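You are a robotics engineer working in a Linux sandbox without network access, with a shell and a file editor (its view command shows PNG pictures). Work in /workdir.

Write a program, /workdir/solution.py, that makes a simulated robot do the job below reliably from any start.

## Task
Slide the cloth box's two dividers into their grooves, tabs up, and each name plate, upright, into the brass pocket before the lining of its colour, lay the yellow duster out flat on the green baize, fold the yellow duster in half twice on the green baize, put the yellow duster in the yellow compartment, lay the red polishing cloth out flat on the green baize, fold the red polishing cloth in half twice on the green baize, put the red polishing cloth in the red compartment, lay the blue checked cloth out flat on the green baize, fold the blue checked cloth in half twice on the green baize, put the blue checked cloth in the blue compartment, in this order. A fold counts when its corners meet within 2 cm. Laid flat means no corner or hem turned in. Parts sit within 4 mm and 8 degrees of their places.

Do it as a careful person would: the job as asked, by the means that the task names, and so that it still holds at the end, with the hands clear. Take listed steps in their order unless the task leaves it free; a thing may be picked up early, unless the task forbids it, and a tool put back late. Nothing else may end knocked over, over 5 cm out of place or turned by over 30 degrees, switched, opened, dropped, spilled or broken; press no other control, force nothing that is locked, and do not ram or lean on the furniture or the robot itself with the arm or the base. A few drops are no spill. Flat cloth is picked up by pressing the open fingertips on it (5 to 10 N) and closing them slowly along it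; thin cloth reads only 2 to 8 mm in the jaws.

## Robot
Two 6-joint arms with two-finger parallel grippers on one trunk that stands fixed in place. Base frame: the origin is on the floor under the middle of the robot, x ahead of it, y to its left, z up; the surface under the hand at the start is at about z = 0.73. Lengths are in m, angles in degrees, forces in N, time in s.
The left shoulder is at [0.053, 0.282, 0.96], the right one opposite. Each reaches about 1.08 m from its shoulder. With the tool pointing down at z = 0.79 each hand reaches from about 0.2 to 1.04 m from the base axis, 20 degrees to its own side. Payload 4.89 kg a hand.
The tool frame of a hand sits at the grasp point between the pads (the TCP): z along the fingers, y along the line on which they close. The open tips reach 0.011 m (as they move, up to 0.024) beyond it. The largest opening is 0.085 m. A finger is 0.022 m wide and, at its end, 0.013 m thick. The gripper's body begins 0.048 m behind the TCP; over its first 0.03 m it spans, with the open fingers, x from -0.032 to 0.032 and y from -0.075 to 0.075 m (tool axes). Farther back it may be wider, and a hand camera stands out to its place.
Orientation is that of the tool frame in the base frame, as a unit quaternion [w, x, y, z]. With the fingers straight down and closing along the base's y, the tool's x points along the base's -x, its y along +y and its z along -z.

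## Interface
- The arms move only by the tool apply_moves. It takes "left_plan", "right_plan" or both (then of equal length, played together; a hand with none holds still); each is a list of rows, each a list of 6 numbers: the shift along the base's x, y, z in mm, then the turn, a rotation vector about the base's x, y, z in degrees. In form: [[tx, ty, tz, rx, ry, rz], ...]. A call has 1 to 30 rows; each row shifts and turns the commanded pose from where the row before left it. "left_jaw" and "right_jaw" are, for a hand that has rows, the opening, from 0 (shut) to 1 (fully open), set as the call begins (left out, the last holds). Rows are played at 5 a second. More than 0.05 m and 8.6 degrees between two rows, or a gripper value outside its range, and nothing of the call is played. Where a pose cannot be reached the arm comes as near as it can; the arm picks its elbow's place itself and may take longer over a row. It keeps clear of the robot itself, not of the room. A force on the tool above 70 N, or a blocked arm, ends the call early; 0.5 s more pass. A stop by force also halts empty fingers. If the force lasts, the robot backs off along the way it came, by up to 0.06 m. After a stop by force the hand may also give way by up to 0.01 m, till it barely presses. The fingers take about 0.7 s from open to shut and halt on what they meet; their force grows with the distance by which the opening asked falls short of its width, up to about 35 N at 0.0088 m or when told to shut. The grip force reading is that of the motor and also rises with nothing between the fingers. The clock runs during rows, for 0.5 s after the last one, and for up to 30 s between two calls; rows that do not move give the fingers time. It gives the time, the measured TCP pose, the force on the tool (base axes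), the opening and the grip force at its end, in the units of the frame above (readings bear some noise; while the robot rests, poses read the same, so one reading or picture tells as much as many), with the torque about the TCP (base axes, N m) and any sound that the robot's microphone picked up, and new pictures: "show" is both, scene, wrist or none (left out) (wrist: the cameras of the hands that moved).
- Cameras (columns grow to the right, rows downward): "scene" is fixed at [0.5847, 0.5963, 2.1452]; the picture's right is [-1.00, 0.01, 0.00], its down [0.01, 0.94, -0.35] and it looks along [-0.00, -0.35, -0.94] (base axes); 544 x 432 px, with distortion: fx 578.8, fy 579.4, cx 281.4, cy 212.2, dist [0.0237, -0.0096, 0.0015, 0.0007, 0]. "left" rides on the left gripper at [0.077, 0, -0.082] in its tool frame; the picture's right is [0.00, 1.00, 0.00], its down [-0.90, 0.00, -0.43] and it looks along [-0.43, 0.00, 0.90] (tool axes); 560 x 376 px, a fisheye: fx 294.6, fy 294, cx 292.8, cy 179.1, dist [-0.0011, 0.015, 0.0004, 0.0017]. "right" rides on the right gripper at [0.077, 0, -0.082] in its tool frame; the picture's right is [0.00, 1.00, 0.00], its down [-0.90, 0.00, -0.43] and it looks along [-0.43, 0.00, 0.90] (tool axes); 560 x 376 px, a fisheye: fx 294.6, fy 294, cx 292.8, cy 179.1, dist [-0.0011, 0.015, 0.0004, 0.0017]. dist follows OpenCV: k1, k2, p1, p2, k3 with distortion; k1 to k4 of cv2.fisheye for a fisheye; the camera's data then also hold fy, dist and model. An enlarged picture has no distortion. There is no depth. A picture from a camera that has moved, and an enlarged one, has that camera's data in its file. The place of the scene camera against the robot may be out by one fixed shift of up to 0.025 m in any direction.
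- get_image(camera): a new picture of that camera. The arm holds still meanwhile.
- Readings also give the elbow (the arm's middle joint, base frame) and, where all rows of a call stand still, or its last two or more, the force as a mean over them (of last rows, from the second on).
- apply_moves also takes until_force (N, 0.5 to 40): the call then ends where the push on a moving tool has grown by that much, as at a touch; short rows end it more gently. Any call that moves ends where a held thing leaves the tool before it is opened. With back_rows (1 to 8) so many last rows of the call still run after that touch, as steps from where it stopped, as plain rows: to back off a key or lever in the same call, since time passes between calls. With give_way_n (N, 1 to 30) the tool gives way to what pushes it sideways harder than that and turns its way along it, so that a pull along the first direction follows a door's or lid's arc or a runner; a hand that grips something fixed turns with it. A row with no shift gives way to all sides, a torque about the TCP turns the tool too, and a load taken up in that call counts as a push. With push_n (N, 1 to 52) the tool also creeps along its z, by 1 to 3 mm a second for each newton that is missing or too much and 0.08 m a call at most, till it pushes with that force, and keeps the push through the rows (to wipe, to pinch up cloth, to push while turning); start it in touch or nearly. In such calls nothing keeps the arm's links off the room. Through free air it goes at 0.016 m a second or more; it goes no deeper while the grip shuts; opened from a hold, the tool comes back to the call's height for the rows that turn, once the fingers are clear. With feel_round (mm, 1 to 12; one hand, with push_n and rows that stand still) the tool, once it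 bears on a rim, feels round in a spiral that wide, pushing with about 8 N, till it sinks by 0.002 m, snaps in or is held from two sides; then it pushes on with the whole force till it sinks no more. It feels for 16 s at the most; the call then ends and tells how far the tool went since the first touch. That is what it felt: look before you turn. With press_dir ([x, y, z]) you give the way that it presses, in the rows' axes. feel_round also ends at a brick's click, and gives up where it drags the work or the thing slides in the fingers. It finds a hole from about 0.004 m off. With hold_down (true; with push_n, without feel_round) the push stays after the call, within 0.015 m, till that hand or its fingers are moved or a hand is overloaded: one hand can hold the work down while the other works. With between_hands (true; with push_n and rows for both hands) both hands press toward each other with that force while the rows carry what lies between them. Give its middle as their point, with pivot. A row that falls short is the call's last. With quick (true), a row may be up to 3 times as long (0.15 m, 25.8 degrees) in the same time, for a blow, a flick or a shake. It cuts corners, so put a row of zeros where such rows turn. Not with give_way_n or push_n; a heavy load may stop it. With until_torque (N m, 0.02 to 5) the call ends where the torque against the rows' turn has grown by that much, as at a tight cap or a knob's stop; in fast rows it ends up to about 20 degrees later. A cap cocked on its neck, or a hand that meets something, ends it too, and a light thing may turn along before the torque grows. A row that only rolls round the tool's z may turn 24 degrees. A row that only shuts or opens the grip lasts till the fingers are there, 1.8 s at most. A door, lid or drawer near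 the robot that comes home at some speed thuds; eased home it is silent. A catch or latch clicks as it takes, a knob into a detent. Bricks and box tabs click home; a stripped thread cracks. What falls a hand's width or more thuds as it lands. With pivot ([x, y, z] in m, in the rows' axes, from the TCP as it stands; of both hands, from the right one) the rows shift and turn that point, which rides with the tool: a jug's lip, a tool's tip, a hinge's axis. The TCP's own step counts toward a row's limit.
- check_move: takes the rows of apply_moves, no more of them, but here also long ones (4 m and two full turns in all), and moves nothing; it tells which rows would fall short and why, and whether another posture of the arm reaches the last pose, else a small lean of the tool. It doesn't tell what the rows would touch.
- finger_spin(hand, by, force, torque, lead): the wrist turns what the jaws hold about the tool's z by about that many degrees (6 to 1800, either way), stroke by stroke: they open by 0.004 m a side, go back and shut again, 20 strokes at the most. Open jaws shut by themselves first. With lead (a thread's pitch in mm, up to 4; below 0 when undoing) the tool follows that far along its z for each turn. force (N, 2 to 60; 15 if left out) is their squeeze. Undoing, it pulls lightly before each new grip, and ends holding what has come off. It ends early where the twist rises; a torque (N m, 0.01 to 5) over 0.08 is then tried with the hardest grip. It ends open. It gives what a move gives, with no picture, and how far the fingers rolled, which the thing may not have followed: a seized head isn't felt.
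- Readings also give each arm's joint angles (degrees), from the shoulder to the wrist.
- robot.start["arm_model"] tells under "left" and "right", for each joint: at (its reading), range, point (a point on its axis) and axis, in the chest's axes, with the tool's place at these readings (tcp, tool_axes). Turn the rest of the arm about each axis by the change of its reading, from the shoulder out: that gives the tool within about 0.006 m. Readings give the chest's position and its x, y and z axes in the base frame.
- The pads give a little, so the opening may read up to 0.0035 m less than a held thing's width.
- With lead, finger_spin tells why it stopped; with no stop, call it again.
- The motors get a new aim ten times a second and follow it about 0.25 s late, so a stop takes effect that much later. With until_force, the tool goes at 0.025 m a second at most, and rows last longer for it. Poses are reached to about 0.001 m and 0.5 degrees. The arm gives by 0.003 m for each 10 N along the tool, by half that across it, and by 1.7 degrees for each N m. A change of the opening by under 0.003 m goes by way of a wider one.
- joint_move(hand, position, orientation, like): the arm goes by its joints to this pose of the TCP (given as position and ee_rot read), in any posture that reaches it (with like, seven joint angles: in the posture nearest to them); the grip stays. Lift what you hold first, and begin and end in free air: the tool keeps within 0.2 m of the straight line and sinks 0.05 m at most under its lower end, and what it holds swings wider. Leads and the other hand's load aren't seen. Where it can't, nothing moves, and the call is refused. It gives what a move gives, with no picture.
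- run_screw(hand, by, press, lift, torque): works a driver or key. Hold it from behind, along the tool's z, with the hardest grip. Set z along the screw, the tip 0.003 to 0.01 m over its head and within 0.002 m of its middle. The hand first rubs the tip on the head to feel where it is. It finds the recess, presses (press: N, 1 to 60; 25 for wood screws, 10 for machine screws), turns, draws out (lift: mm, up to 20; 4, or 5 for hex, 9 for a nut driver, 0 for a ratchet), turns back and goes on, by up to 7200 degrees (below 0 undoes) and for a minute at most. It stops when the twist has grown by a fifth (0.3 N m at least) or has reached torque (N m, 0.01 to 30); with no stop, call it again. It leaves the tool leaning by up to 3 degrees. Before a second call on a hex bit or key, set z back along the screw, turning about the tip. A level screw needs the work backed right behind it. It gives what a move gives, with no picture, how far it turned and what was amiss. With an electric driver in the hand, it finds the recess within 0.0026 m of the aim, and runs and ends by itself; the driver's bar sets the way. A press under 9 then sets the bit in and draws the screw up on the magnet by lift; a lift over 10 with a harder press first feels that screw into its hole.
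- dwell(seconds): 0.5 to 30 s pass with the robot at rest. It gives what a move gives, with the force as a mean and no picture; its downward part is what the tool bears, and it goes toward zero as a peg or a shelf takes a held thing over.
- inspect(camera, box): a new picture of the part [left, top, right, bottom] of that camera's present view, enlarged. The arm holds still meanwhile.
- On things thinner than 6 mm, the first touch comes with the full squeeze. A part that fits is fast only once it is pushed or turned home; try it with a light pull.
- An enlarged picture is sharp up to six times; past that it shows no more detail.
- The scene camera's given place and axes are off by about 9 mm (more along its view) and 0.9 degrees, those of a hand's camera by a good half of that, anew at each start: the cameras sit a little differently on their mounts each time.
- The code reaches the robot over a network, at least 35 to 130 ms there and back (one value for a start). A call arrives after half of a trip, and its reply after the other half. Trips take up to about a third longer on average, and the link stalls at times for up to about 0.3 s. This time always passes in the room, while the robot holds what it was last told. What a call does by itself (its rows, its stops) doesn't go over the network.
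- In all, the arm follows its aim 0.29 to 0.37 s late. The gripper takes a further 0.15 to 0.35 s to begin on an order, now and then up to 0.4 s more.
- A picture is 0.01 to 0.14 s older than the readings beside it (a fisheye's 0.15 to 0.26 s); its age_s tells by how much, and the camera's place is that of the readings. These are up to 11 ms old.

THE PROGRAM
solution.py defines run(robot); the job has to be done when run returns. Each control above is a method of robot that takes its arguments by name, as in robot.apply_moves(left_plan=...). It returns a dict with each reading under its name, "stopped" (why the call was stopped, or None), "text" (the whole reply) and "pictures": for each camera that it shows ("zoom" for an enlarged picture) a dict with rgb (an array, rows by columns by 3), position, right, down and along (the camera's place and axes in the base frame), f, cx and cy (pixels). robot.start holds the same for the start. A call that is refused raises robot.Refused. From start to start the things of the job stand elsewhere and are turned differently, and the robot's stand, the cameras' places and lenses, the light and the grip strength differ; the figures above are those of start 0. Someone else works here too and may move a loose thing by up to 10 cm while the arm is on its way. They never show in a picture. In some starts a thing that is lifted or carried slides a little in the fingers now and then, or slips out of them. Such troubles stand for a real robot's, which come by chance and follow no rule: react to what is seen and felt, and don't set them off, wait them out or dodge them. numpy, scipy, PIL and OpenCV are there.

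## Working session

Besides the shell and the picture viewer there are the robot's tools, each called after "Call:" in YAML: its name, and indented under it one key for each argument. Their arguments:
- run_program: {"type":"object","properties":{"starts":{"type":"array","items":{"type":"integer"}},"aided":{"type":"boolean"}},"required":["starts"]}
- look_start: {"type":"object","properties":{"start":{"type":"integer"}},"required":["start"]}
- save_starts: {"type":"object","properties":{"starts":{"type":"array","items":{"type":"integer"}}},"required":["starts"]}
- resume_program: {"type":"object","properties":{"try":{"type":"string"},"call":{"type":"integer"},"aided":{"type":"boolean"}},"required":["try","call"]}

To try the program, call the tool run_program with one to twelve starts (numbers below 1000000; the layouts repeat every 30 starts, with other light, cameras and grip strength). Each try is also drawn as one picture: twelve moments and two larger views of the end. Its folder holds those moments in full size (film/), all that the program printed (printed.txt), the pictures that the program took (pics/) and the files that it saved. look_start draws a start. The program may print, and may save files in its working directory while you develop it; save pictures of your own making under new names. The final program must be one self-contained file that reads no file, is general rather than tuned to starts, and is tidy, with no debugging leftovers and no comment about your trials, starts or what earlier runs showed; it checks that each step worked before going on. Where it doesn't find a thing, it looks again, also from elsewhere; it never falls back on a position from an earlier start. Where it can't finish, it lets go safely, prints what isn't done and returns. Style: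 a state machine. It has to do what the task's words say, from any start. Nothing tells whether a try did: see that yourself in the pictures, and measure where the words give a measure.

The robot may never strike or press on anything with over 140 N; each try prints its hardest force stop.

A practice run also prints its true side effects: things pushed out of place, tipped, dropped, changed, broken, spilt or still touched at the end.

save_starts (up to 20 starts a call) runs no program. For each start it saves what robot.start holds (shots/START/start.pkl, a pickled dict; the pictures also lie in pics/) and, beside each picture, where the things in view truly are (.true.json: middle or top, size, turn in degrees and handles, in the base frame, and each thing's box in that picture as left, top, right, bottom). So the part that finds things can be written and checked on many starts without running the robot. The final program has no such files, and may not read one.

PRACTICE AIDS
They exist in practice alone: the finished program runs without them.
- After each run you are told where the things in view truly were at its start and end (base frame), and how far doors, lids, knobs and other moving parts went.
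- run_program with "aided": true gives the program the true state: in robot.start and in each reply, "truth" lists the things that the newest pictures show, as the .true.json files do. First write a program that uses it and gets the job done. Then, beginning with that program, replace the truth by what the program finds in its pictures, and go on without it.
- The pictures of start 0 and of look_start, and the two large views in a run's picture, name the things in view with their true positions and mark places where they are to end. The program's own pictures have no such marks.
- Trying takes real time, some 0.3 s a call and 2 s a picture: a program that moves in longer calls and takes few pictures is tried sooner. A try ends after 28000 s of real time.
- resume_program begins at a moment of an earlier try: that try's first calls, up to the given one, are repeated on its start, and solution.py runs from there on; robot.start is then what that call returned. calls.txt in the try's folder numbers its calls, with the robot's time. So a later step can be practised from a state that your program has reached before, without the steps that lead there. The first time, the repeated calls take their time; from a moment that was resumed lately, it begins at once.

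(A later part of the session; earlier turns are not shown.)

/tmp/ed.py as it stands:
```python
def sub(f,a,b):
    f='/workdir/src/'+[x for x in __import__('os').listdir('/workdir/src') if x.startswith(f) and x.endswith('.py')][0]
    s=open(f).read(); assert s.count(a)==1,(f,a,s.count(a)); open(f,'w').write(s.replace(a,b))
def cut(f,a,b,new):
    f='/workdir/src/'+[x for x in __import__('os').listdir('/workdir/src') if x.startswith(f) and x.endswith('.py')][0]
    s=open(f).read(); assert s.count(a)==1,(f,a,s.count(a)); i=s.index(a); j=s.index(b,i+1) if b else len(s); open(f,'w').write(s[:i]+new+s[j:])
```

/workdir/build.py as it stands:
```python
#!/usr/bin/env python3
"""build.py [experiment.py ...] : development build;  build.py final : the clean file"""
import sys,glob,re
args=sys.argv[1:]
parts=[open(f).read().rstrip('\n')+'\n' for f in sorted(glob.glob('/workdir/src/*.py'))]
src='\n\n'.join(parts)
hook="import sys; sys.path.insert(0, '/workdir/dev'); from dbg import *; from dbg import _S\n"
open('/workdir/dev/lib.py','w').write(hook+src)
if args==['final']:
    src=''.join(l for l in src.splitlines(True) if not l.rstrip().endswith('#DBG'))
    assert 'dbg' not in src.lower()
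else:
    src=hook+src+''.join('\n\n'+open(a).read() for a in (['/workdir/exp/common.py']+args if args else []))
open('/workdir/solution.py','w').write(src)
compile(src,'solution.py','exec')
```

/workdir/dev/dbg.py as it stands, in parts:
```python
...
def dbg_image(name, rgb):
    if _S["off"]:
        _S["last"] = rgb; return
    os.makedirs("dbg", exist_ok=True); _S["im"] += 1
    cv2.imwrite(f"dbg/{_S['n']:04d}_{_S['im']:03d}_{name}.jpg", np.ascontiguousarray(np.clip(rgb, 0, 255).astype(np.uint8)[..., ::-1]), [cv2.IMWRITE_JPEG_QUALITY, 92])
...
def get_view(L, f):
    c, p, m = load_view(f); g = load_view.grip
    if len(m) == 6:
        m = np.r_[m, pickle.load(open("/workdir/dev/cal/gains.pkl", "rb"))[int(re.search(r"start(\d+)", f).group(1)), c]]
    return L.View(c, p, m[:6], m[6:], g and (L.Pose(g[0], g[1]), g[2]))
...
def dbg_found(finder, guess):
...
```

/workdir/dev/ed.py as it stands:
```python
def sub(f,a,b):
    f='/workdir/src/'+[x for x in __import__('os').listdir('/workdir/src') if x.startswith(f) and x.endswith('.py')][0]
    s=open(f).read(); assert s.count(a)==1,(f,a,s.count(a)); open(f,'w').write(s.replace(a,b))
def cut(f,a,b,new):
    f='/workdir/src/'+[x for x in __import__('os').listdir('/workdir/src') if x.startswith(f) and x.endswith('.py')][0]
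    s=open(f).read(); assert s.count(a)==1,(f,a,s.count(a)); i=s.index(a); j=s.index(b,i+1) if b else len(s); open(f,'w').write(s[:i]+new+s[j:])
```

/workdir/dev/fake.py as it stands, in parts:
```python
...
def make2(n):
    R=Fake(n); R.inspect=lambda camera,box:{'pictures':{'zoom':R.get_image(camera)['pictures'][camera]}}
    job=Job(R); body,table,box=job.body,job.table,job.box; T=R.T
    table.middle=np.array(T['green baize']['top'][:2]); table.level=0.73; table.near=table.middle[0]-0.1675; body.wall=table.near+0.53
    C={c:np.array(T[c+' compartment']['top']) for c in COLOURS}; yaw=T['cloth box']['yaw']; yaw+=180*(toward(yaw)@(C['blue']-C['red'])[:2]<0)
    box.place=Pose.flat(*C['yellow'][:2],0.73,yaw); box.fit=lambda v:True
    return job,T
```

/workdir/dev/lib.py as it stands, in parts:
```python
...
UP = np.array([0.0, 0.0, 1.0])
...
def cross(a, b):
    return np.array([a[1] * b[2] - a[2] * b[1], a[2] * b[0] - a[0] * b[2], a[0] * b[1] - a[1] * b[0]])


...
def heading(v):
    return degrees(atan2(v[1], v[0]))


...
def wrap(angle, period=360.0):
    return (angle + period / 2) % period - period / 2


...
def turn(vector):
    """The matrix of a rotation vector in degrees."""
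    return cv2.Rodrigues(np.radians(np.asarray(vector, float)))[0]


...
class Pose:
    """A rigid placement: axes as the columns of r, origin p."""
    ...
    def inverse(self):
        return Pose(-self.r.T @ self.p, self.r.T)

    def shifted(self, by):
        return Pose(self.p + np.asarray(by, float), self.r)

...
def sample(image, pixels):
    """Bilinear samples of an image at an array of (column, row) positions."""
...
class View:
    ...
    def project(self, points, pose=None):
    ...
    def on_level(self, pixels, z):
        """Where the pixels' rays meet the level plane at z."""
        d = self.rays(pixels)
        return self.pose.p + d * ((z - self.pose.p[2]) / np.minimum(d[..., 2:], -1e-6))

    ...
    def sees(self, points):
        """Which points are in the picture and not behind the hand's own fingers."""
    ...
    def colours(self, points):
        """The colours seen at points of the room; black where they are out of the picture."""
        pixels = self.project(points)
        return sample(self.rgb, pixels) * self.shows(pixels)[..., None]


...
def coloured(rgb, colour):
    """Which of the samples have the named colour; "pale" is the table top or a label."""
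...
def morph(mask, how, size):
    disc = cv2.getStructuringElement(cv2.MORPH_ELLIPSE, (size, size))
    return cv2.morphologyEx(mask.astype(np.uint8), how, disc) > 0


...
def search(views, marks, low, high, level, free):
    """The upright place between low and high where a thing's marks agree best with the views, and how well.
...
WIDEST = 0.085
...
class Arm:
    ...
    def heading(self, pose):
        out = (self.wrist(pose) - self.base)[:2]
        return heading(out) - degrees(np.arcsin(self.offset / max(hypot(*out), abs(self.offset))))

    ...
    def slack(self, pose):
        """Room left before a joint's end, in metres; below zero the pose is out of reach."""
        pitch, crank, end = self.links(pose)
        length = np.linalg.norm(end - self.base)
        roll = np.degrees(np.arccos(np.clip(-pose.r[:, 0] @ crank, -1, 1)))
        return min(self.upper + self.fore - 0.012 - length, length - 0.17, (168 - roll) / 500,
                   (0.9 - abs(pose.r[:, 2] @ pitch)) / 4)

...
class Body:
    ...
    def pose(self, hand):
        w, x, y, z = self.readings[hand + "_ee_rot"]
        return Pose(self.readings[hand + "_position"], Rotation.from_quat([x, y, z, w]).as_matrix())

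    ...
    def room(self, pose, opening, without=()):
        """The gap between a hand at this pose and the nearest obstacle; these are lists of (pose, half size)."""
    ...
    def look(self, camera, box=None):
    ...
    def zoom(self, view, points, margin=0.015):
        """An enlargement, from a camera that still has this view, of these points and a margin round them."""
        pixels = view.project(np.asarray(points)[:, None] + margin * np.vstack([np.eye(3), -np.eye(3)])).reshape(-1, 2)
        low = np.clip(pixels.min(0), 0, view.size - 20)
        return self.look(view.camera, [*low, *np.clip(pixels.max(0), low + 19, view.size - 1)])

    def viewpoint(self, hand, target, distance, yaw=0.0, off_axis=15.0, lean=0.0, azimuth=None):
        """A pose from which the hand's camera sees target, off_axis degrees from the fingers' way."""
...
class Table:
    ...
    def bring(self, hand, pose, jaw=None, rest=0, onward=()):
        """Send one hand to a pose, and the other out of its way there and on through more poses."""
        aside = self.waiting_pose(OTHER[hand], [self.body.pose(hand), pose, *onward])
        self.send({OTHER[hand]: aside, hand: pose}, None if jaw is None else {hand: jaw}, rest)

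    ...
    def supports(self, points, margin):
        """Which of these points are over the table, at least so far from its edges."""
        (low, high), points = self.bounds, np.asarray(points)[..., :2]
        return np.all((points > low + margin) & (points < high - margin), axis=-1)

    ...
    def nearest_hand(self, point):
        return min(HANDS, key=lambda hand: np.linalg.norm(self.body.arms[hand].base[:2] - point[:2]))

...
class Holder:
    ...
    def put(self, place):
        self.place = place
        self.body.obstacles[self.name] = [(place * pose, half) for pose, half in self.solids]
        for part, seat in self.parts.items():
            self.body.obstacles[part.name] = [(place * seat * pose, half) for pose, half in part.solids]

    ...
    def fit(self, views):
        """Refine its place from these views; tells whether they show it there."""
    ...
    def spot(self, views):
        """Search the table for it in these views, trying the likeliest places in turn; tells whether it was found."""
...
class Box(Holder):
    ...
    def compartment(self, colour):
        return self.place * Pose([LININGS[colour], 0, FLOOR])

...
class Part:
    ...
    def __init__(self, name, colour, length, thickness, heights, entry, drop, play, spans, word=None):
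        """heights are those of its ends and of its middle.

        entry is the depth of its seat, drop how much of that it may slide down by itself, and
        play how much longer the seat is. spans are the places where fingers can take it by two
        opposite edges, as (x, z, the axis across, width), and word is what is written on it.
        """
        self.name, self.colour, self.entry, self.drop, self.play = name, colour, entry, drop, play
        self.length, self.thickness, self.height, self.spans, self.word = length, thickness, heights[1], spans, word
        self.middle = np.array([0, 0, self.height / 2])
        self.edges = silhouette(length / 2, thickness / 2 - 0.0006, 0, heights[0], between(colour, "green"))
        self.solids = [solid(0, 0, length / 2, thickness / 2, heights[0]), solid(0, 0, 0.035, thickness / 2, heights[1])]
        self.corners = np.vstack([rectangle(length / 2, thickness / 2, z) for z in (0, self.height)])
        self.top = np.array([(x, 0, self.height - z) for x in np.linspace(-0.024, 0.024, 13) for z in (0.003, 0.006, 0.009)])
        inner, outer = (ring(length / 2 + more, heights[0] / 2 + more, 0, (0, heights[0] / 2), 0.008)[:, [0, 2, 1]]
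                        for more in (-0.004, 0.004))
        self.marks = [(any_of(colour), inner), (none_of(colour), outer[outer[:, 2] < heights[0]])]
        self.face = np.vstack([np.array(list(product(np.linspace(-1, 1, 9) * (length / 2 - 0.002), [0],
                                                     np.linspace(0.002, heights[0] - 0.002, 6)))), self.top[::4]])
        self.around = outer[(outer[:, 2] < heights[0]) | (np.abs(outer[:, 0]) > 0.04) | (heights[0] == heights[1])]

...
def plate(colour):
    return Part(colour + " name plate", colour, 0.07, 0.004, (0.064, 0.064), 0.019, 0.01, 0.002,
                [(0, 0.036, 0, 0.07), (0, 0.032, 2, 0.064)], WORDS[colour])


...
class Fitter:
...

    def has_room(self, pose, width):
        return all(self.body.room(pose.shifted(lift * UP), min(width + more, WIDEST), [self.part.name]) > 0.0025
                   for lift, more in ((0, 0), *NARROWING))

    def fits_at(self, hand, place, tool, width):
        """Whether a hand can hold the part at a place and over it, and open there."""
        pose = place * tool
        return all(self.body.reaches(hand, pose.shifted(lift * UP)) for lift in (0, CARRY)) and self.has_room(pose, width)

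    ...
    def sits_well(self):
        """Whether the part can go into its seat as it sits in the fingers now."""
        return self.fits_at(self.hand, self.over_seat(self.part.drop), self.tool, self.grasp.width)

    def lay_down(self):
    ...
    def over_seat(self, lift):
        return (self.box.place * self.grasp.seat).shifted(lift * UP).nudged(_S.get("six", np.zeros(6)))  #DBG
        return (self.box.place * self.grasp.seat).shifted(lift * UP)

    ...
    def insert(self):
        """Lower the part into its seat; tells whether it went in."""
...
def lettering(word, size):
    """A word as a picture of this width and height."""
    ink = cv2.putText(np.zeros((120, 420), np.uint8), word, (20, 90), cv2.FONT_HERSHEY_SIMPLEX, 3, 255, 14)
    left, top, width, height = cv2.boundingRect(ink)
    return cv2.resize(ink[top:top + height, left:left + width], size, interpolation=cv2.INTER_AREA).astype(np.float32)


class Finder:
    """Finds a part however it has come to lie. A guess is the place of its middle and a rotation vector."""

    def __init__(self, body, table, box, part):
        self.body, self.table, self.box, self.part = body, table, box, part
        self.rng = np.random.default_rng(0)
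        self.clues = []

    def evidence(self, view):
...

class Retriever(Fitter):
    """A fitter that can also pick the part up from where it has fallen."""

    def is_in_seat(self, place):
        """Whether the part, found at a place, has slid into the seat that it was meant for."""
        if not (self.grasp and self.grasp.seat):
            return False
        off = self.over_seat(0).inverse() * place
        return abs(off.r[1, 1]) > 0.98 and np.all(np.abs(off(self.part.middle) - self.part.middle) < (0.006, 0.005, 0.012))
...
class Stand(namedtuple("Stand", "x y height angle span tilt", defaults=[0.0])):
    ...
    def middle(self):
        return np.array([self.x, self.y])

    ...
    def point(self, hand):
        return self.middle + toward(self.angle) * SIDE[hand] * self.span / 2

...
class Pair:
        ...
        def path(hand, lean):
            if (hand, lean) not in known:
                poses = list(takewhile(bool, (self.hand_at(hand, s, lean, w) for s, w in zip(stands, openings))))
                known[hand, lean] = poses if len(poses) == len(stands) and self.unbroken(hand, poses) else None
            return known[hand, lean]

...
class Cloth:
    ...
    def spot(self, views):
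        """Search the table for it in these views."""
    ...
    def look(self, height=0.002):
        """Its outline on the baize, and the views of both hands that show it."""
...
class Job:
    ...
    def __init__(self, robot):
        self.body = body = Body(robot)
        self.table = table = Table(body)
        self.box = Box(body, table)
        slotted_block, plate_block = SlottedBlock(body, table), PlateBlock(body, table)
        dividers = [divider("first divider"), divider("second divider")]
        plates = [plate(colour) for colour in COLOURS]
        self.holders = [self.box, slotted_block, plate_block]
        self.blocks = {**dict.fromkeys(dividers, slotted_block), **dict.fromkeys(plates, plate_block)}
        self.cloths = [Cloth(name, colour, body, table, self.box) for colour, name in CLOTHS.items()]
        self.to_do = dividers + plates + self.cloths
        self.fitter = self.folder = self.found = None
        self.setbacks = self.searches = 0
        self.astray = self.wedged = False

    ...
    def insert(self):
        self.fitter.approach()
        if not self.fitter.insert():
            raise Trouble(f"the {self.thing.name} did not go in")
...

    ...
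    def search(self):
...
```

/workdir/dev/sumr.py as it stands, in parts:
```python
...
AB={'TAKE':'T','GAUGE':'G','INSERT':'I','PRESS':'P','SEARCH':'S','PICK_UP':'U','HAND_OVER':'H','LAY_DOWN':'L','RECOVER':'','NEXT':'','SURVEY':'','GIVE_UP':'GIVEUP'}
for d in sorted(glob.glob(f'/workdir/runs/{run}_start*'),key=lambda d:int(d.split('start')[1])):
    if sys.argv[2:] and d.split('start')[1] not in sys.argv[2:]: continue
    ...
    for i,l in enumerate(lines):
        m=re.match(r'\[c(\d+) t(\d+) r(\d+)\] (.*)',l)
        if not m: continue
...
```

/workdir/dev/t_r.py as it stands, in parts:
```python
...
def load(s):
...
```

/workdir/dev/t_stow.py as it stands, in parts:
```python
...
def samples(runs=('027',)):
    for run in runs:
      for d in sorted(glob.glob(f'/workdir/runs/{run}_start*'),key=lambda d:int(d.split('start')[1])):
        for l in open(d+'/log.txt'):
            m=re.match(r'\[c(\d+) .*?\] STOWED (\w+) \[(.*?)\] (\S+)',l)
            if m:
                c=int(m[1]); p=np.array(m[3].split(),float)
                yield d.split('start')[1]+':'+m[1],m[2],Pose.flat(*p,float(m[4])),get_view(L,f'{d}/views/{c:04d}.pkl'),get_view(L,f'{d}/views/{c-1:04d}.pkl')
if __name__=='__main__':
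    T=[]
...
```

View /workdir/v/a.png

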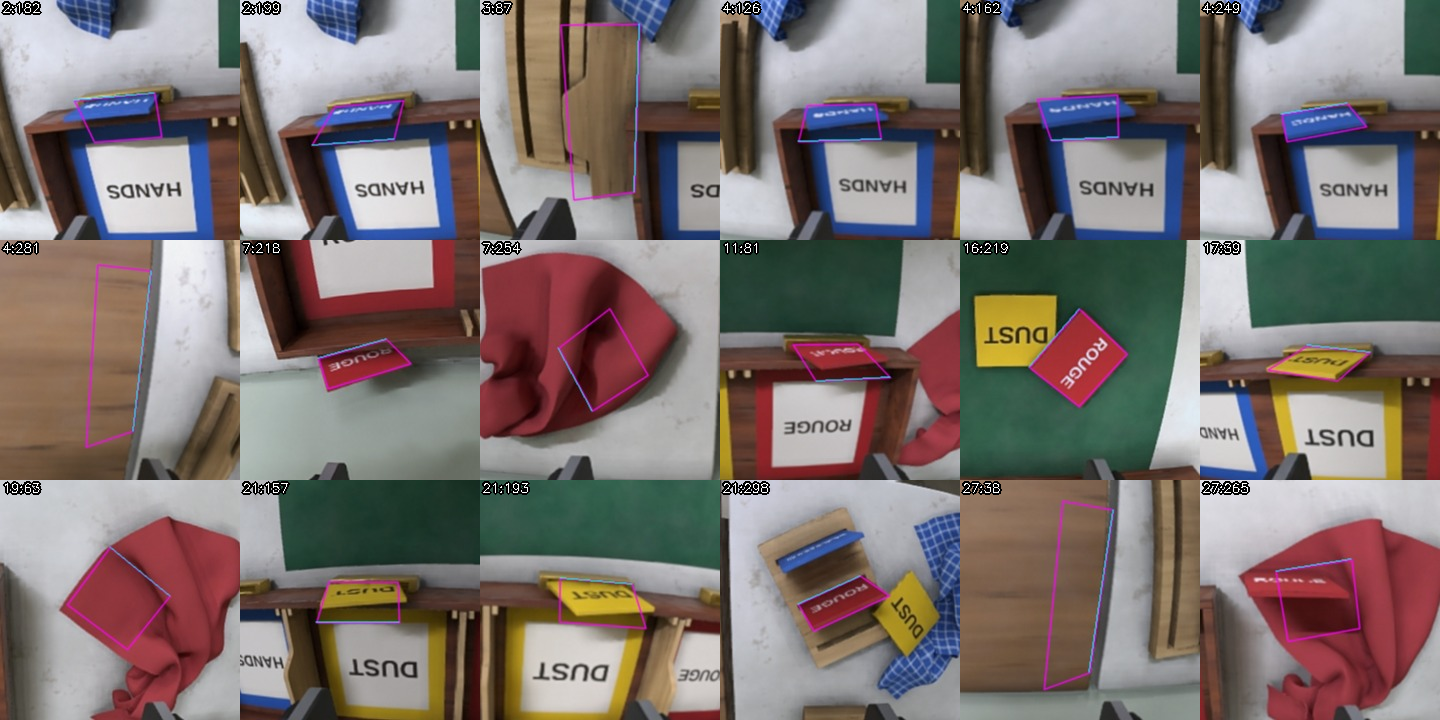

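```bash
cd /workdir && grep -h -E "grasp|gauge" runs/028_start7/log.txt runs/028_start16/log.txt runs/027_start7/log.txt runs/027_start16/log.txt | cut -c1-200; grep -h gauge runs/028_start{2,27,21,17}/log.txt | sed -E 's/\[ *[0-9. ]+\] \[ *[0-9. ]+\] \(/(/' | cut -c1-190
```

```text
[c14 t20 r46] grasp right 0.07 (array([ -2.217, -29.918,   0.   ]), -4.237929220067315) [-0.      0.0016  0.0513]
[c25 t38 r69] gauge [-0.004  0.     0.002] [-0.0015  0.      0.0007] [ 0.5552 -0.3923  0.0008] [46.  3. 37.  0.  0. 25.] [46.  3. 53.  3. 50. 47.] ('off', [-0.1, -0.9, -0.1], -0.2, 0)
[c190 t334 r523] grasp right 0.07 (array([ -1.7974, -23.9326,   0.    ]), -4.295106125689246) [-0.      0.0019  0.0551]
[c201 t351 r542] gauge [-0.002 -0.     0.006] [-0.0003 -0.      0.0015] [ 0.045  -0.0314 -0.0002] [47.  3. 27.  0.  8. 29.] [47.  3. 53.  3. 47. 45.] ('off', [-0.3, -0.9, -0.9], 0.1, 1)
[c14 t20 r48] grasp right 0.07 (array([ -1.4087, -17.9448,   0.    ]), -4.4887401706228784) [-0.      0.0015  0.0546]
[c25 t38 r73] gauge [0.002 0.    0.006] [ 0.0002 -0.     -0.0005] [ 0.1648 -0.1161 -0.0009] [45.  0. 35.  0. 26. 29.] [45.  3. 51.  3. 52. 49.] ('off', [0.8, -0.2, 1.3], -0.2, 1)
[c193 t340 r517] grasp right 0.07 (array([ -1.5596, -17.9323,   0.    ]), -4.9706185663478895) [-0.      0.0015  0.0546]
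[c204 t358 r540] gauge [-0.006  0.    -0.002] [-0.0014 -0.      0.0001] [ 0.1136 -0.0796  0.0001] [18.  0. 35.  0.  5. 29.] [45.  3. 51.  3. 53. 49.] ('off', [0.2, 0.3, 1.7], -0.0, 0)
[c14 t16 r33] grasp -11.346433932505324 right 0.006 (array([ 0., -0.,  0.]), -0.6944786022624698) [0.     0.     0.0585]
[c40 t56 r71] grasp 7.423732755980806 right 0.006 (array([ -0.2717, -17.9979,   0.    ]), -0.864868001550855) [-0.0036  0.      0.0607]
[c66 t96 r112] grasp 58.850658757868544 right 0.07 (array([ -2.1307, -29.9242,   0.    ]), -4.072832958941131) [-0.      0.0016  0.0513]
[c77 t113 r130] gauge [-0.004  0.     0.002] [-0.0007  0.      0.0008] [ 0.6274 -0.4389 -0.0018] [47.  3. 38.  0. 13. 25.] [47.  3. 53.  3. 49. 46.] ('off', [-0.9, -1.0, -0.5], 0.0, 0)
[c97 t142 r158] grasp 53.90089215023608 right 0.07 (array([ -1.807 , -23.9319,   0.    ]), -4.318080284058993) [-0.      0.0019  0.0551]
[c108 t158 r175] gauge [-0.002  0.     0.   ] [-0.0001  0.     -0.0017] [ 0.432  -0.3025  0.0007] [46.  3. 37.  0. 11. 27.] [46.  3. 53.  3. 50. 47.] ('off', [-0.1, -1.7, -0.4], -0.0, 0)
[c126 t188 r203] gauge [-0.002 -0.     0.006] [-0.0008 -0.     -0.0022] [ 0.3667 -0.2595  0.0014] [47.  3. 38.  0. 16. 26.] [47.  3. 53.  3. 48. 46.] ('off', [-0.6, -0.4, -0.6], -0.3, 0)
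[c146 t220 r231] grasp 58.32297682562615 left 0.07 (array([ -1.7767, -23.9341,   0.    ]), -4.245409309989411) [-0.      0.0019  0.0551]
[c157 t240 r250] gauge [-0.002  0.     0.006] [-0.0014  0.     -0.0008] [-0.2468 -0.1726  0.0006] [ 3. 46. 37.  0. 26. 28.] [ 3. 46. 53.  3. 52. 49.] ('off', [0.1, -0.3, -0.0], -0.0, 0)
[c173 t266 r278] gauge [0.    0.    0.004] [-0.0017  0.     -0.0009] [-0.1054 -0.0746  0.0005] [ 3. 45. 34.  0. 27. 29.] [ 3. 45. 51.  3. 53. 50.] ('off', [0.3, 0.2, 0.7], 0.3, 0)
[c14 t16 r33] grasp -11.117304658477643 right 0.006 (array([ 0., -0.,  0.]), -1.9818663792792117) [0.     0.     0.0585]
[c40 t55 r72] grasp -4.399469030761813 right 0.006 (array([-0.2306, -5.9956,  0.    ]), -2.2027877915474003) [-0.0012  0.      0.0595]
[c71 t100 r120] grasp 48.93579776949736 right 0.07 (array([ -1.3769, -17.9473,   0.    ]), -4.387139240844489) [-0.     -0.0015  0.0546]
[c82 t116 r137] gauge [-0.006 -0.    -0.004] [-0.0027 -0.     -0.0018] [-0.1852  0.1298 -0.0006] [45.  0. 35.  0. 28. 26.] [45.  3. 52.  3. 49. 52.] ('off', [0.5, 0.3, 1.9], -0.0, 0)
[c102 t147 r166] grasp 48.028300488055706 right 0.07 (array([ -1.4208, -17.9438,   0.    ]), -4.527274759888946) [-0.     -0.0015  0.0546]
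[c113 t163 r181] gauge [-0.006  0.    -0.004] [-0.0019  0.     -0.001 ] [-0.0758  0.0533  0.0002] [45.  0. 35.  0. 29. 26.] [45.  3. 51.  3. 49. 52.] ('off', [0.8, 0.8, 1.4], 0.9, 0)
[c129 t187 r205] gauge [-0.006  0.    -0.004] [-0.0019  0.     -0.0012] [ 0.0781 -0.0544 -0.0002] [45.  0. 34.  0. 29. 25.] [45.  3. 51.  3. 49. 53.] ('off', [1.0, 0.4, 1.2], 1.2, 0)
[c149 t219 r233] grasp 52.11966815681769 left 0.07 (array([ -1.5138, -17.9362,   0.    ]), -4.824312154974084) [-0.     -0.0015  0.0546]
[c160 t238 r253] gauge [-0.002  0.     0.006] [-0.0005  0.     -0.0001] [-0.5819 -0.4091 -0.0002] [45.  3.  0. 35. 28. 25.] [45.  3.  3. 51. 47. 50.] ('off', [-0.2, 1.3, -0.7], 0.1, 0)
[c36 t51 r90] gauge [ 0.   -0.    0.02] [0.0034 0.     0.0195] [-0.     -6.646  -0.0266] ('off', [0.5, 0.4, 0.8], -0.0, 7)
[c79 t119 r170] gauge [0.    0.    0.012] [0.0007 0.     0.0149] [-0.      0.2743  0.0005] ('off', [0.4, 0.1, 0.5], 0.0, 0)
[c153 t242 r338] gauge [0. 0. 0.] [-0.0001 -0.      0.0005] [ 0.4331 -0.3041  0.0033] ('off', [-0.2, -0.1, 0.2], -0.1, 1)
[c267 t427 r598] gauge [-0.002  0.     0.   ] [-0.0019 -0.      0.    ] [ 0.2314 -0.1628 -0.0002] ('off', [0.5, 1.3, 1.4], -0.1, 1)
[c82 t133 r221] gauge [ 0.     0.    -0.002] [ 0.0034  0.     -0.0034] [-0.0136 -6.7932  0.    ] ('off', [1.9, 0.1, 0.4], -0.1, 7)
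[c114 t195 r304] gauge [ 0.002  0.    -0.004] [ 0.0048 -0.     -0.0074] [0.     0.298  0.0012] ('off', [1.1, 0.1, 1.0], 0.0, 0)
[c163 t265 r376] gauge [0.008 0.    0.026] [ 0.0111 -0.      0.0258] [  0.0416 -11.0634   0.0267] ('off', [1.7, 0.2, 0.6], 0.2, 12)
[c195 t330 r451] gauge [0. 0. 0.] [-0.0036  0.     -0.0014] [-0.0003 -0.1433  0.0003] ('off', [-0.1, 0.5, 0.3], -0.1, 0)
[c43 t57 r98] gauge [ 0.006 -0.     0.028] [ 0.0086 -0.      0.0286] [ -0.     -11.2956   0.0226] ('off', [0.1, 0.2, -0.1], 0.0, 11)
[c75 t118 r185] gauge [-0.002  0.     0.   ] [-0.0042  0.      0.002 ] [ 0.0003 -0.0788 -0.    ] ('off', [0.3, 0.4, -0.3], 0.2, 0)
[c65 t108 r175] gauge [-0.002  0.    -0.004] [-0.0055  0.     -0.0057] [ 3.0159 -2.1324  0.    ] ('off', [1.2, 2.0, 2.6], -4.3, 4)
[c71 t116 r187] gauge [-0.002  0.    -0.004] [-0.005 -0.    -0.006] [ 2.9885 -2.0807  0.0213] ('off', [1.3, 1.4, 3.3], -3.8, 4)
[c107 t179 r275] gauge [0. 0. 0.] [0.0007 0.     0.0012] [ 0.4546 -0.3219  0.0009] ('off', [0.2, -0.1, 0.2], -0.3, 1)
[c149 t244 r353] gauge [0.004 0.    0.014] [ 0.0064 -0.      0.012 ] [-0.0115 -5.7645 -0.0231] ('off', [-0.2, 0.5, -0.2], -0.1, 6)
[c226 t366 r495] gauge [0. 0. 0.] [-0.004  -0.      0.0004] [-0.0378 15.445   0.0219] ('off', [0.3, 0.3, 0.1], 0.2, 16)
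```

```bash
cd /workdir && cp -r src /tmp/src_028 && python3 - <<'E'
import sys; sys.path.insert(0,'dev')
from ed import *
cut('dd','class Finder:','class Retriever(Fitter):','''Clue = namedtuple("Clue", "view maps")


class Finder:
    """Finds a part however it has come to lie. A guess is the place of its middle and a rotation vector."""

    def __init__(self, body, table, box, part):
        self.body, self.table, self.box, self.part = body, table, box, part
        self.rng = np.random.default_rng(0)
        self.clues = []

    def depth(self, eye, rays, names, more=0.0):
        """How far rays run before they meet one of the named obstacles, taken so much bigger."""
        depth = np.full(rays.shape[:-1], np.inf, np.float32)
        for place, half in (block for name in names for block in self.body.obstacles[name]):
            ways = np.moveaxis(rays @ np.float32(place.r), -1, 0) + 1e-9
            a, b = (np.float32(side * (half + more) - place.inverse()(eye))[:, None, None] / ways for side in (-1, 1))
            enter = np.minimum(a, b).max(axis=0)
            depth = np.where(enter < np.maximum(a, b).min(axis=0), np.minimum(depth, enter), depth)
        return depth

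    def clue(self, view):
        """Maps of a view: how much each pixel speaks for the part, how busy it is, and how far it sees.

        The part's colour speaks for it, but only a little where something else is known to have that colour.
        """
        table, colour, eye = self.table, self.part.colour, view.pose.p
        rays = np.float32(view.rays(np.indices(view.size).T))
        depth = np.minimum(self.depth(eye, rays, self.body.obstacles), (table.level - eye[2]) / np.minimum(rays[..., 2], -0.01))
        ground, size = eye + rays * depth[..., None], 2 * int(0.003 * view.focal[0] / depth[188, 280]) + 3
        own = morph(coloured(view.rgb, colour) & (~coloured(view.rgb, "yellow") | (colour != "oak")), cv2.MORPH_CLOSE, size)
        if colour == "oak":
            oaken = [name for name in self.body.obstacles if name.endswith(("block", "divider"))]
            known = np.isfinite(self.depth(eye, rays, oaken, 0.003)) | ~table.supports(ground, -0.005)
        else:
            x, y, z = np.abs(self.box.compartment(colour).inverse()(ground)).transpose(2, 0, 1)
            known = (np.maximum(x, y) < 0.092) & (z < 0.008) & ((x > 0.049) | (y > 0.053)) | ~table.supports(ground, -0.06)
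            labels = cv2.connectedComponents(np.uint8(own & ~known))[1]
            known |= (np.bincount(labels.ravel(), (depth.ravel() / view.focal[0]) ** 2) > 0.009)[labels]
        weights = np.where(morph(own & ~known, cv2.MORPH_OPEN, 3), 1.0, np.where(own, 0.2, -0.8)) * view.sees(ground)
        contrast = cv2.morphologyEx(np.log(view.rgb[..., 1] + 20), cv2.MORPH_GRADIENT, np.ones((size, size), np.uint8))
        busy = np.clip(contrast / 0.3 - 0.5, 0, 1) * morph(own, cv2.MORPH_ERODE, size)
        return Clue(view, np.float32(np.dstack([cv2.GaussianBlur(np.dstack([weights, busy]), (0, 0), 1), depth])))

    def rate(self, guesses):
        """How well the clues show the part's face and word, and not the room round it, at each of these guesses."""
        part, axes = self.part, Rotation.from_rotvec(guesses[:, 3:]).as_matrix()
        groups = [part.face, part.around, *part.script]
        points = guesses[:, None, :3] + (np.vstack(groups) - part.middle) @ axes.transpose(0, 2, 1)
        total = 50 * np.minimum(points[:, :len(part.face), 2].min(axis=1) - self.table.level, 0)
        for view, maps in self.clues:
            sight = view.pose.p - guesses[:, :3]
            slant = np.abs(np.sum(sight * axes[:, :, 1], axis=1)) / np.linalg.norm(sight, axis=1)
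            seen = sample(maps, view.project(points))
            seen *= (np.linalg.norm(points - view.pose.p, axis=-1) < seen[..., 2] + 0.004)[..., None]
            face, around, *script = np.split(seen, np.cumsum([len(group) for group in groups[:-1]]), axis=1)
            score = face[..., 0].mean(axis=1) - 0.7 * np.maximum(around[..., 0], 0).mean(axis=1)
            score += sum(sign * group[..., 1].mean(axis=1) for sign, group in zip((0.7, -0.7), script))
            total += (slant + 0.1) * score / len(self.clues)
        return total

    def anneal(self, guesses, spread, bias=lambda guesses: 0):
        """Vary the best guesses by less and less; gives the best one."""
        for scale in np.geomspace(spread, 0.0004, 14):
            best = guesses[np.argsort(-self.rate(guesses) - bias(guesses))[:30]]
            noise = self.rng.normal(size=(600, 6)) * scale * self.rng.uniform(0.3, 1, (600, 1)) * np.repeat([1, 25], 3)
            guesses = np.vstack([best, np.repeat(best, 20, axis=0) + noise])
        return guesses[np.argmax(self.rate(guesses) + bias(guesses))]

    def best_guess(self, bias):
        """The best of several searches, each from guesses of one tilt along the rays of the telling pixels; or None."""
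        points = np.vstack([view.on_level(pixels, self.table.level + self.rng.triangular(0, 0.01, 0.08, (len(pixels), 1)))
                            for view, maps in self.clues for pixels in [np.argwhere(maps[..., :2].sum(axis=-1) > 0.8)[:, ::-1]]])
        points = points[bias(points) > -0.5]
        if len(points) < 100:
            return None
        found = []
        for low, high in ((-5, 5), (5, 60), (60, 90)):
            angles = self.rng.uniform((0, 90 - high, 0), (360, 90 - low, 360), (3000, 3))
            guesses = np.hstack([self.rng.choice(points, 3000), Rotation.from_euler("yxz", angles, degrees=True).as_rotvec()])
            found.append(self.anneal(guesses, 0.01, bias))
        found = np.array(found)
        return found[np.argmax(self.rate(found) + bias(found))]

    def turned(self, guess, angle):
        """A guess turned in its own plane."""
        return np.r_[guess[:3], (Rotation.from_rotvec(guess[3:]) * Rotation.from_euler("y", angle, degrees=True)).as_rotvec()]

    def refined(self, guess, spread):
        return self.anneal(np.tile(guess, (30, 1)), spread)

    def place_of(self, guess):
        """The part's pose at a guess; one that is nearly level is taken as level."""
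        r = Rotation.from_rotvec(guess[3:]).as_matrix()
        if abs(r[2, 1]) > cos(radians(7)):
            r = turn(np.degrees(cross(r[:, 1], UP)) * np.sign(r[2, 1])) @ r
        return Pose(guess[:3] - r @ self.part.middle, r)

    def legibility(self, view, guess):
        """How well the part's word reads upright in a view."""
        place = self.place_of(guess)
        facing = np.sign(place.inverse()(view.pose.p)[1])
        z, x = np.mgrid[0.012:-0.012:48j, -0.032:0.032:128j]
        seen = view.colours(place(self.part.middle + facing * np.dstack([-x, 0 * x + self.part.thickness / 2, facing * z])))
        ink = np.linalg.norm(seen - np.median(seen, axis=(0, 1)), axis=-1)
        dbg_image("word", seen)  #DBG
        return max(cv2.matchTemplate(cv2.GaussianBlur(ink, (0, 0), 1.5), cv2.GaussianBlur(lettering(self.part.word, size), (0, 0), 1.5),
                                     cv2.TM_CCOEFF_NORMED).max() for size in product(range(96, 122, 3), range(18, 34, 3)))

    def look_from(self, point, azimuth, slant):
        """Add a near view of a point, looking toward azimuth and so far from straight down."""
        hand, yaw = self.table.nearest_hand(point), np.clip(wrap(azimuth), -90, 90)
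        lean = slant - 12 * cos(radians(azimuth - yaw))
        self.table.bring(hand, self.body.viewpoint(hand, point, 0.27, yaw, 12, lean, azimuth), WIDEST, rest=2)
        self.clues.append(self.clue(self.body.look(hand)))

    def examine(self, point):
        """Look at a place from all round; gives the part's pose and whether its top is known, or None if it is not there."""
        self.clues = []
        for azimuth in (80, 0, -80):
            self.look_from(point, azimuth, 35)
        guess = self.best_guess(lambda guesses: -1.0 * (np.linalg.norm(guesses[:, :2] - point[:2], axis=1) > 0.1))
        if guess is None:
            return None
        normal = self.place_of(guess).r[:, 1]
        normal = normal * np.sign(normal @ (-0.3, 0, 1))
        self.look_from(guess[:3], heading(-normal) if normal[2] < 0.9 else 0, np.clip(degrees(np.arccos(normal[2])), 12, 48))
        turns = (0, 90, 180, 270) if self.part.word else (0, 180)
        guess = max((self.refined(self.turned(guess, angle), 0.006) for angle in turns[:2]), key=lambda guess: self.rate(guess[None]))
        certain = legible = not self.part.word
        if self.part.word:
            view = self.body.zoom(self.clues[-1].view, self.place_of(guess)(self.part.corners))
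            scores = [self.legibility(view, self.turned(guess, angle)) for angle in turns]
            second, best = sorted(scores)[-2:]
            dbg("word", np.array(scores))  #DBG
            legible = certain = best > 0.55 and best - second > 0.06
            if certain:
                guess = self.refined(self.turned(guess, turns[np.argmax(scores)]), 0.002)
        dbg_found(self, guess)  #DBG
        return (self.place_of(guess), certain) if self.rate(guess[None])[0] > (0.18 if legible else 0.35) else None

    def find(self, lost, ahead):
        """Search the table for the part, first near where it was lost, and examine the likeliest places in turn."""
        views = self.table.overview(ahead)
        self.box.fit(views)
        overview, tried = [self.clue(view) for view in views], []

        def bias(guesses):
            away = [np.linalg.norm(guesses[:, :2] - point[:2], axis=1) for point in [lost, *tried]]
            return -0.3 * np.minimum(away[0], 0.4) - sum(far < 0.05 for far in away[1:])

        for _ in range(3):
            self.clues = overview
            guess = self.best_guess(bias)
            dbg("rough", guess, guess is not None and self.rate(guess[None]))  #DBG
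            tried.append(lost if guess is None else guess[:3])
            found = self.examine(tried[-1])
            if found or guess is None:
                return found
        return None


''')
sub('d_','''        self.around = outer''','''        self.script = [np.array(list(product(np.linspace(-0.022, 0.022, 7), [0], self.middle[2] + np.array(rows))))
                       for rows in ((-0.004, 0.004), (-0.022, -0.016, 0.016, 0.022)) if word]
        self.around = outer''')
sub('d_','[(0, 0.036, 0, 0.07), (0, 0.032, 2, 0.064)]','[(0, 0.036, 0, 0.07), (0, 0.05, 0, 0.07), (0, 0.032, 2, 0.064)]')
sub('d_','''    def has_room(self, pose, width):
        return all(self.body.room(pose.shifted(lift * UP), min(width + more, WIDEST), [self.part.name]) > 0.0025
''','''    def has_room(self, pose, width, least=0.0025):
        return all(self.body.room(pose.shifted(lift * UP), min(width + more, WIDEST), [self.part.name]) > least
''')
sub('d_','''        return self.fits_at(self.hand, self.over_seat(self.part.drop), self.tool, self.grasp.width)
''','''        pose = self.over_seat(self.part.drop) * self.tool
        return self.body.arms[self.hand].slack(pose) > -0.008 and self.has_room(pose, self.grasp.width, -0.001)
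''')
E
cat > dev/t_find.py <<'E'
from fake import *
import re,glob,time,dbg as D
from multiprocessing import Pool
def cases(run):
    for d in sorted(glob.glob(f'/workdir/runs/{run}_start*')):
        n=int(d.split('start')[1]); seated=[]; looks=[]; name=None; lost=None; prev=None
        for l in open(d+'/log.txt'):
            m=re.match(r'\[c(\d+) t(\d+) r(\d+)\] (.*)',l)
            if not m: continue
            c,t,r,s=m.groups()
            if s.startswith('STATE SEARCH'): name=s[13:]; looks=[]
            elif s.startswith('  look'): looks.append(int(c))
            elif s.startswith('SEATED'): seated.append(' '.join(s.split()[1:-1]))
            elif s.startswith('found'):
                m=re.search(r"found \[(.*?)\] tilt ([\d.]+).*'off', (\[.*?\]), ([^)]*)",s)
                if m:
                    g=np.array(m[1].split(),float); tr=g-np.array(eval(m[3]))/1000
                    if prev is None or np.linalg.norm(tr-prev)>0.004: yield d,n,name,list(seated),list(looks),tr,float(m[2]),eval(m[3]),m[4]
                    prev=tr
def one(a):
    d,n,name,seated,looks,tr,tilt,off,tt=a
    job,T=make2(n); box=job.box; del box.fit; body=job.body; P={p.name:p for p in job.to_do[:5]}
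    _,_,job.table.middle,job.table.level,job.table.near=pickle.load(open(f'/workdir/dev/cal/s{n}.pkl','rb'))
    V=[D.get_view(L,f'{d}/views/{c:04d}.pkl') for c in looks]; V=[v for v in V if v.model]
    for s in seated:
        if 'plate' in s: box.parts[P[s]]=box.pockets[P[s].colour]
    k=[s for s in seated if 'div' in s]
    if len(k)==2: box.parts.update(zip(job.to_do[:2],box.grooves))
    box.put(box.place); box.fit(V[:4]) or box.spot(V[:4])
    for h in job.holders[1:]: h.spot(V[:4])
    if name=='first divider': job.holders[1].parts={P['second divider']:job.holders[1].slots[1]}; job.holders[1].put(job.holders[1].place)
    f=Finder(body,job.table,box,P[name]); t=time.time(); f.clues=[f.clue(v) for v in V[:4]]; t1=time.time()-t
    g=f.best_guess(lambda g:-0.3*np.minimum(np.linalg.norm(g[:,:2]-tr[:2]-0.04,axis=1),0.4)); t2=time.time()-t
    out=f'{n}:{looks[-1]} {name[:3]} old ti{tilt:.0f} {np.round(off).astype(int)} (tilt {tt}) | rough {g is not None and np.round((g[:3]-tr)*1000).astype(int)} s{f.rate(g[None])[0] if g is not None else 0:.2f}'
    if np.linalg.norm(off)<60:
        f.clues=[f.clue(v) for v in V[4:6]]; g=f.best_guess(lambda g:-1.0*(np.linalg.norm(g[:,:2]-tr[:2],axis=1)>0.1))
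        if g is not None:
            g=max((f.refined(f.turned(g,a),0.006) for a in (0,90,180)),key=lambda g:f.rate(g[None])); pl=f.place_of(g)
            out+=f' | close {np.round((g[:3]-tr)*1000).astype(int)} ti{np.degrees(np.arccos(abs(pl.r[2,1]))):.0f} s{f.rate(g[None])[0]:.2f}'
    return out+f' [{t1:.1f} {t2:.1f} {time.time()-t:.1f}s]'
if __name__=='__main__':
    C=[c for c in cases(sys.argv[1]) if c[6]>0 or 'div' in c[2]]
    if sys.argv[2:]: C=[c for c in C if str(c[1]) in sys.argv[2:]]
    with Pool(2) as p:
        for l in p.imap(one,C): print(l,flush=True)
E
python3 build.py && cd dev && time python3 t_find.py 028 2>&1 | tail -50
```

```text
11:81 red old ti79 [4 1 9] (tilt 16) | rough [ 5  1 -9] s0.62 | close [ 1 -2 -7] ti79 s0.62 [3.4 9.6 16.1s]
11:168 blu old ti86 [ 1  0 -2] (tilt 24) | rough [ 2 -1 -4] s0.60 | close [-108  -50  -27] ti11 s0.79 [3.7 9.9 16.7s]
11:247 fir old ti84 [ 2 -1 -4] (tilt 16) | rough [2 5 0] s0.17 | close [ -2  10 -25] ti48 s0.24 [4.4 8.6 15.3s]
17:39 yel old ti84 [-1 -1 -3] (tilt 17) | rough [ 1 -2  0] s0.60 | close [  1   3 -14] ti11 s0.73 [2.5 8.4 15.7s]
17:217 fir old ti81 [ 1 -2  0] (tilt 10) | rough [ 4 -3 -1] s0.16 | close [ 1 -4 -8] ti84 s0.31 [4.4 9.3 16.1s]
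17:277 sec old ti83 [ 0  2 -4] (tilt 0) | rough [ 24 -11  18] s0.11 | close [ 1  2 -1] ti89 s0.33 [4.1 8.9 15.3s]
19:63 red old ti10 [152 513 -20] (tilt 0) | rough [241 542  -4] s0.40 [3.1 9.1 9.1s]
19:250 fir old ti87 [ 5 -1 -7] (tilt 16) | rough [  5   4 -12] s0.14 | close [-5  1 -7] ti85 s0.28 [4.1 8.7 15.1s]
2:182 blu old ti36 [ 19  -3 -18] (tilt 0) | rough [ 4 -3 -9] s0.38 | close [-84 -30 -32] ti9 s0.60 [3.4 9.0 16.3s]
2:199 blu old ti76 [ 5  2 17] (tilt 0) | rough [ 5 -3 -8] s0.59 | close [-103  -25  -29] ti13 s0.70 [3.3 9.4 16.3s]
21:58 fir old ti0 [ 1  0 -1] (tilt 90) | rough [ 1  0 -1] s0.78 | close [ 0  0 -1] ti0 s0.94 [3.8 8.2 14.2s]
21:126 sec old ti84 [ 2  1 -4] (tilt 0) | rough [16  4 17] s0.12 | close [  0   6 -17] ti45 s0.37 [3.1 7.8 13.5s]
21:157 yel old ti73 [ 7 -4 -2] (tilt 17) | rough [  5  -2 -10] s0.52 | close [  1   7 -15] ti10 s0.71 [3.2 9.2 16.2s]
21:193 yel old ti72 [ 8  4 -9] (tilt 15) | rough [  3   4 -17] s0.53 | close [  1   1 -16] ti11 s0.71 [3.5 9.3 16.0s]
21:298 red old ti85 [1 0 2] (tilt 5) | rough [218 814 -15] s0.34 | close [  2   2 -13] ti37 s0.60 [3.3 9.3 16.1s]
26:43 yel old ti90 [ 3 -4 -6] (tilt 0) | rough [ 6  0 -8] s0.63 | close [11 -4 13] ti77 s0.66 [2.6 8.7 15.3s]
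26:85 red old ti88 [0 0 3] (tilt 0) | rough [ 4 -1 -7] s0.49 | close [ 3  0 -9] ti69 s0.63 [2.8 8.7 15.6s]
26:146 fir old ti81 [-2 -1  2] (tilt 15) | rough [34  1 18] s0.05 | close [  0   9 -22] ti47 s0.28 [4.5 9.0 15.1s]
26:169 fir old ti14 [ 1 -1 -1] (tilt 94) | rough [ 21  11 -15] s0.14 | close [  6   5 -20] ti8 s0.85 [4.3 9.1 15.3s]
26:188 fir old ti0 [-1 -1  0] (tilt 90) | rough [-2 -2  0] s0.60 | close [ 1 -1 -1] ti0 s1.00 [4.4 8.4 14.6s]
27:38 fir old ti31 [  45 -138  -22] (tilt 5) | rough [-11 -17 -10] s0.06 [3.4 7.8 7.8s]
27:73 fir old ti84 [ 2  1 -1] (tilt 9) | rough [ 5  1 -1] s0.31 | close [  3   3 -11] ti85 s0.27 [3.5 8.4 14.0s]
27:97 fir old ti0 [ 2  0 -1] (tilt 90) | rough [ 1  0 -1] s0.78 | close [1 0 0] ti0 s0.96 [3.7 8.6 14.2s]
27:265 red old ti7 [ 20  34 -28] (tilt 178) | rough [ 11  12 -26] s0.45 | close [ 10  33 -29] ti8 s0.56 [3.5 9.0 15.4s]
28:146 fir old ti81 [ 3  1 -4] (tilt 0) | rough [ 5  0 -8] s0.18 | close [1 1 0] ti90 s0.35 [4.3 8.6 14.9s]
28:176 sec old ti86 [ 1 -1  1] (tilt 9) | rough [  22 -169  -29] s0.18 | close [  1   3 -10] ti85 s0.28 [4.0 9.3 15.9s]
3:36 fir old ti86 [ 0 -1  2] (tilt 8) | rough [29  4  4] s0.11 | close [  1  -3 -10] ti85 s0.30 [3.8 8.9 15.2s]
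3:87 sec old ti22 [ 2  0 -2] (tilt 63) | rough [ 6 -4 -6] s0.26 | close [ 1 -2 -6] ti15 s0.61 [3.2 8.5 14.3s]
3:229 red old ti20 [ 2  1 -2] (tilt 66) | rough [ 2  1 -1] s0.65 | close [ 2  1 -3] ti19 s1.65 [3.3 9.9 16.9s]
4:126 blu old ti77 [ 5 -1  7] (tilt 26) | rough [ 0 -2 -3] s0.60 | close [  2  -4 -11] ti10 s0.65 [3.5 9.4 16.4s]
4:179 blu old ti76 [5 0 8] (tilt 25) | rough [ 6 -1 -6] s0.58 | close [  2  -3 -12] ti0 s0.64 [3.2 9.6 16.8s]
4:281 fir old ti28 [-117 -119  -23] (tilt 0) | rough [-9 33 -9] s0.10 [4.3 9.7 9.7s]
7:218 red old ti85 [ 3  1 -3] (tilt 24) | rough [ 7 -3  1] s0.44 | close [  5  -1 -11] ti84 s0.73 [2.9 8.7 15.6s]
real	5m2.742s
user	9m24.893s
sys	0m9.328s
```

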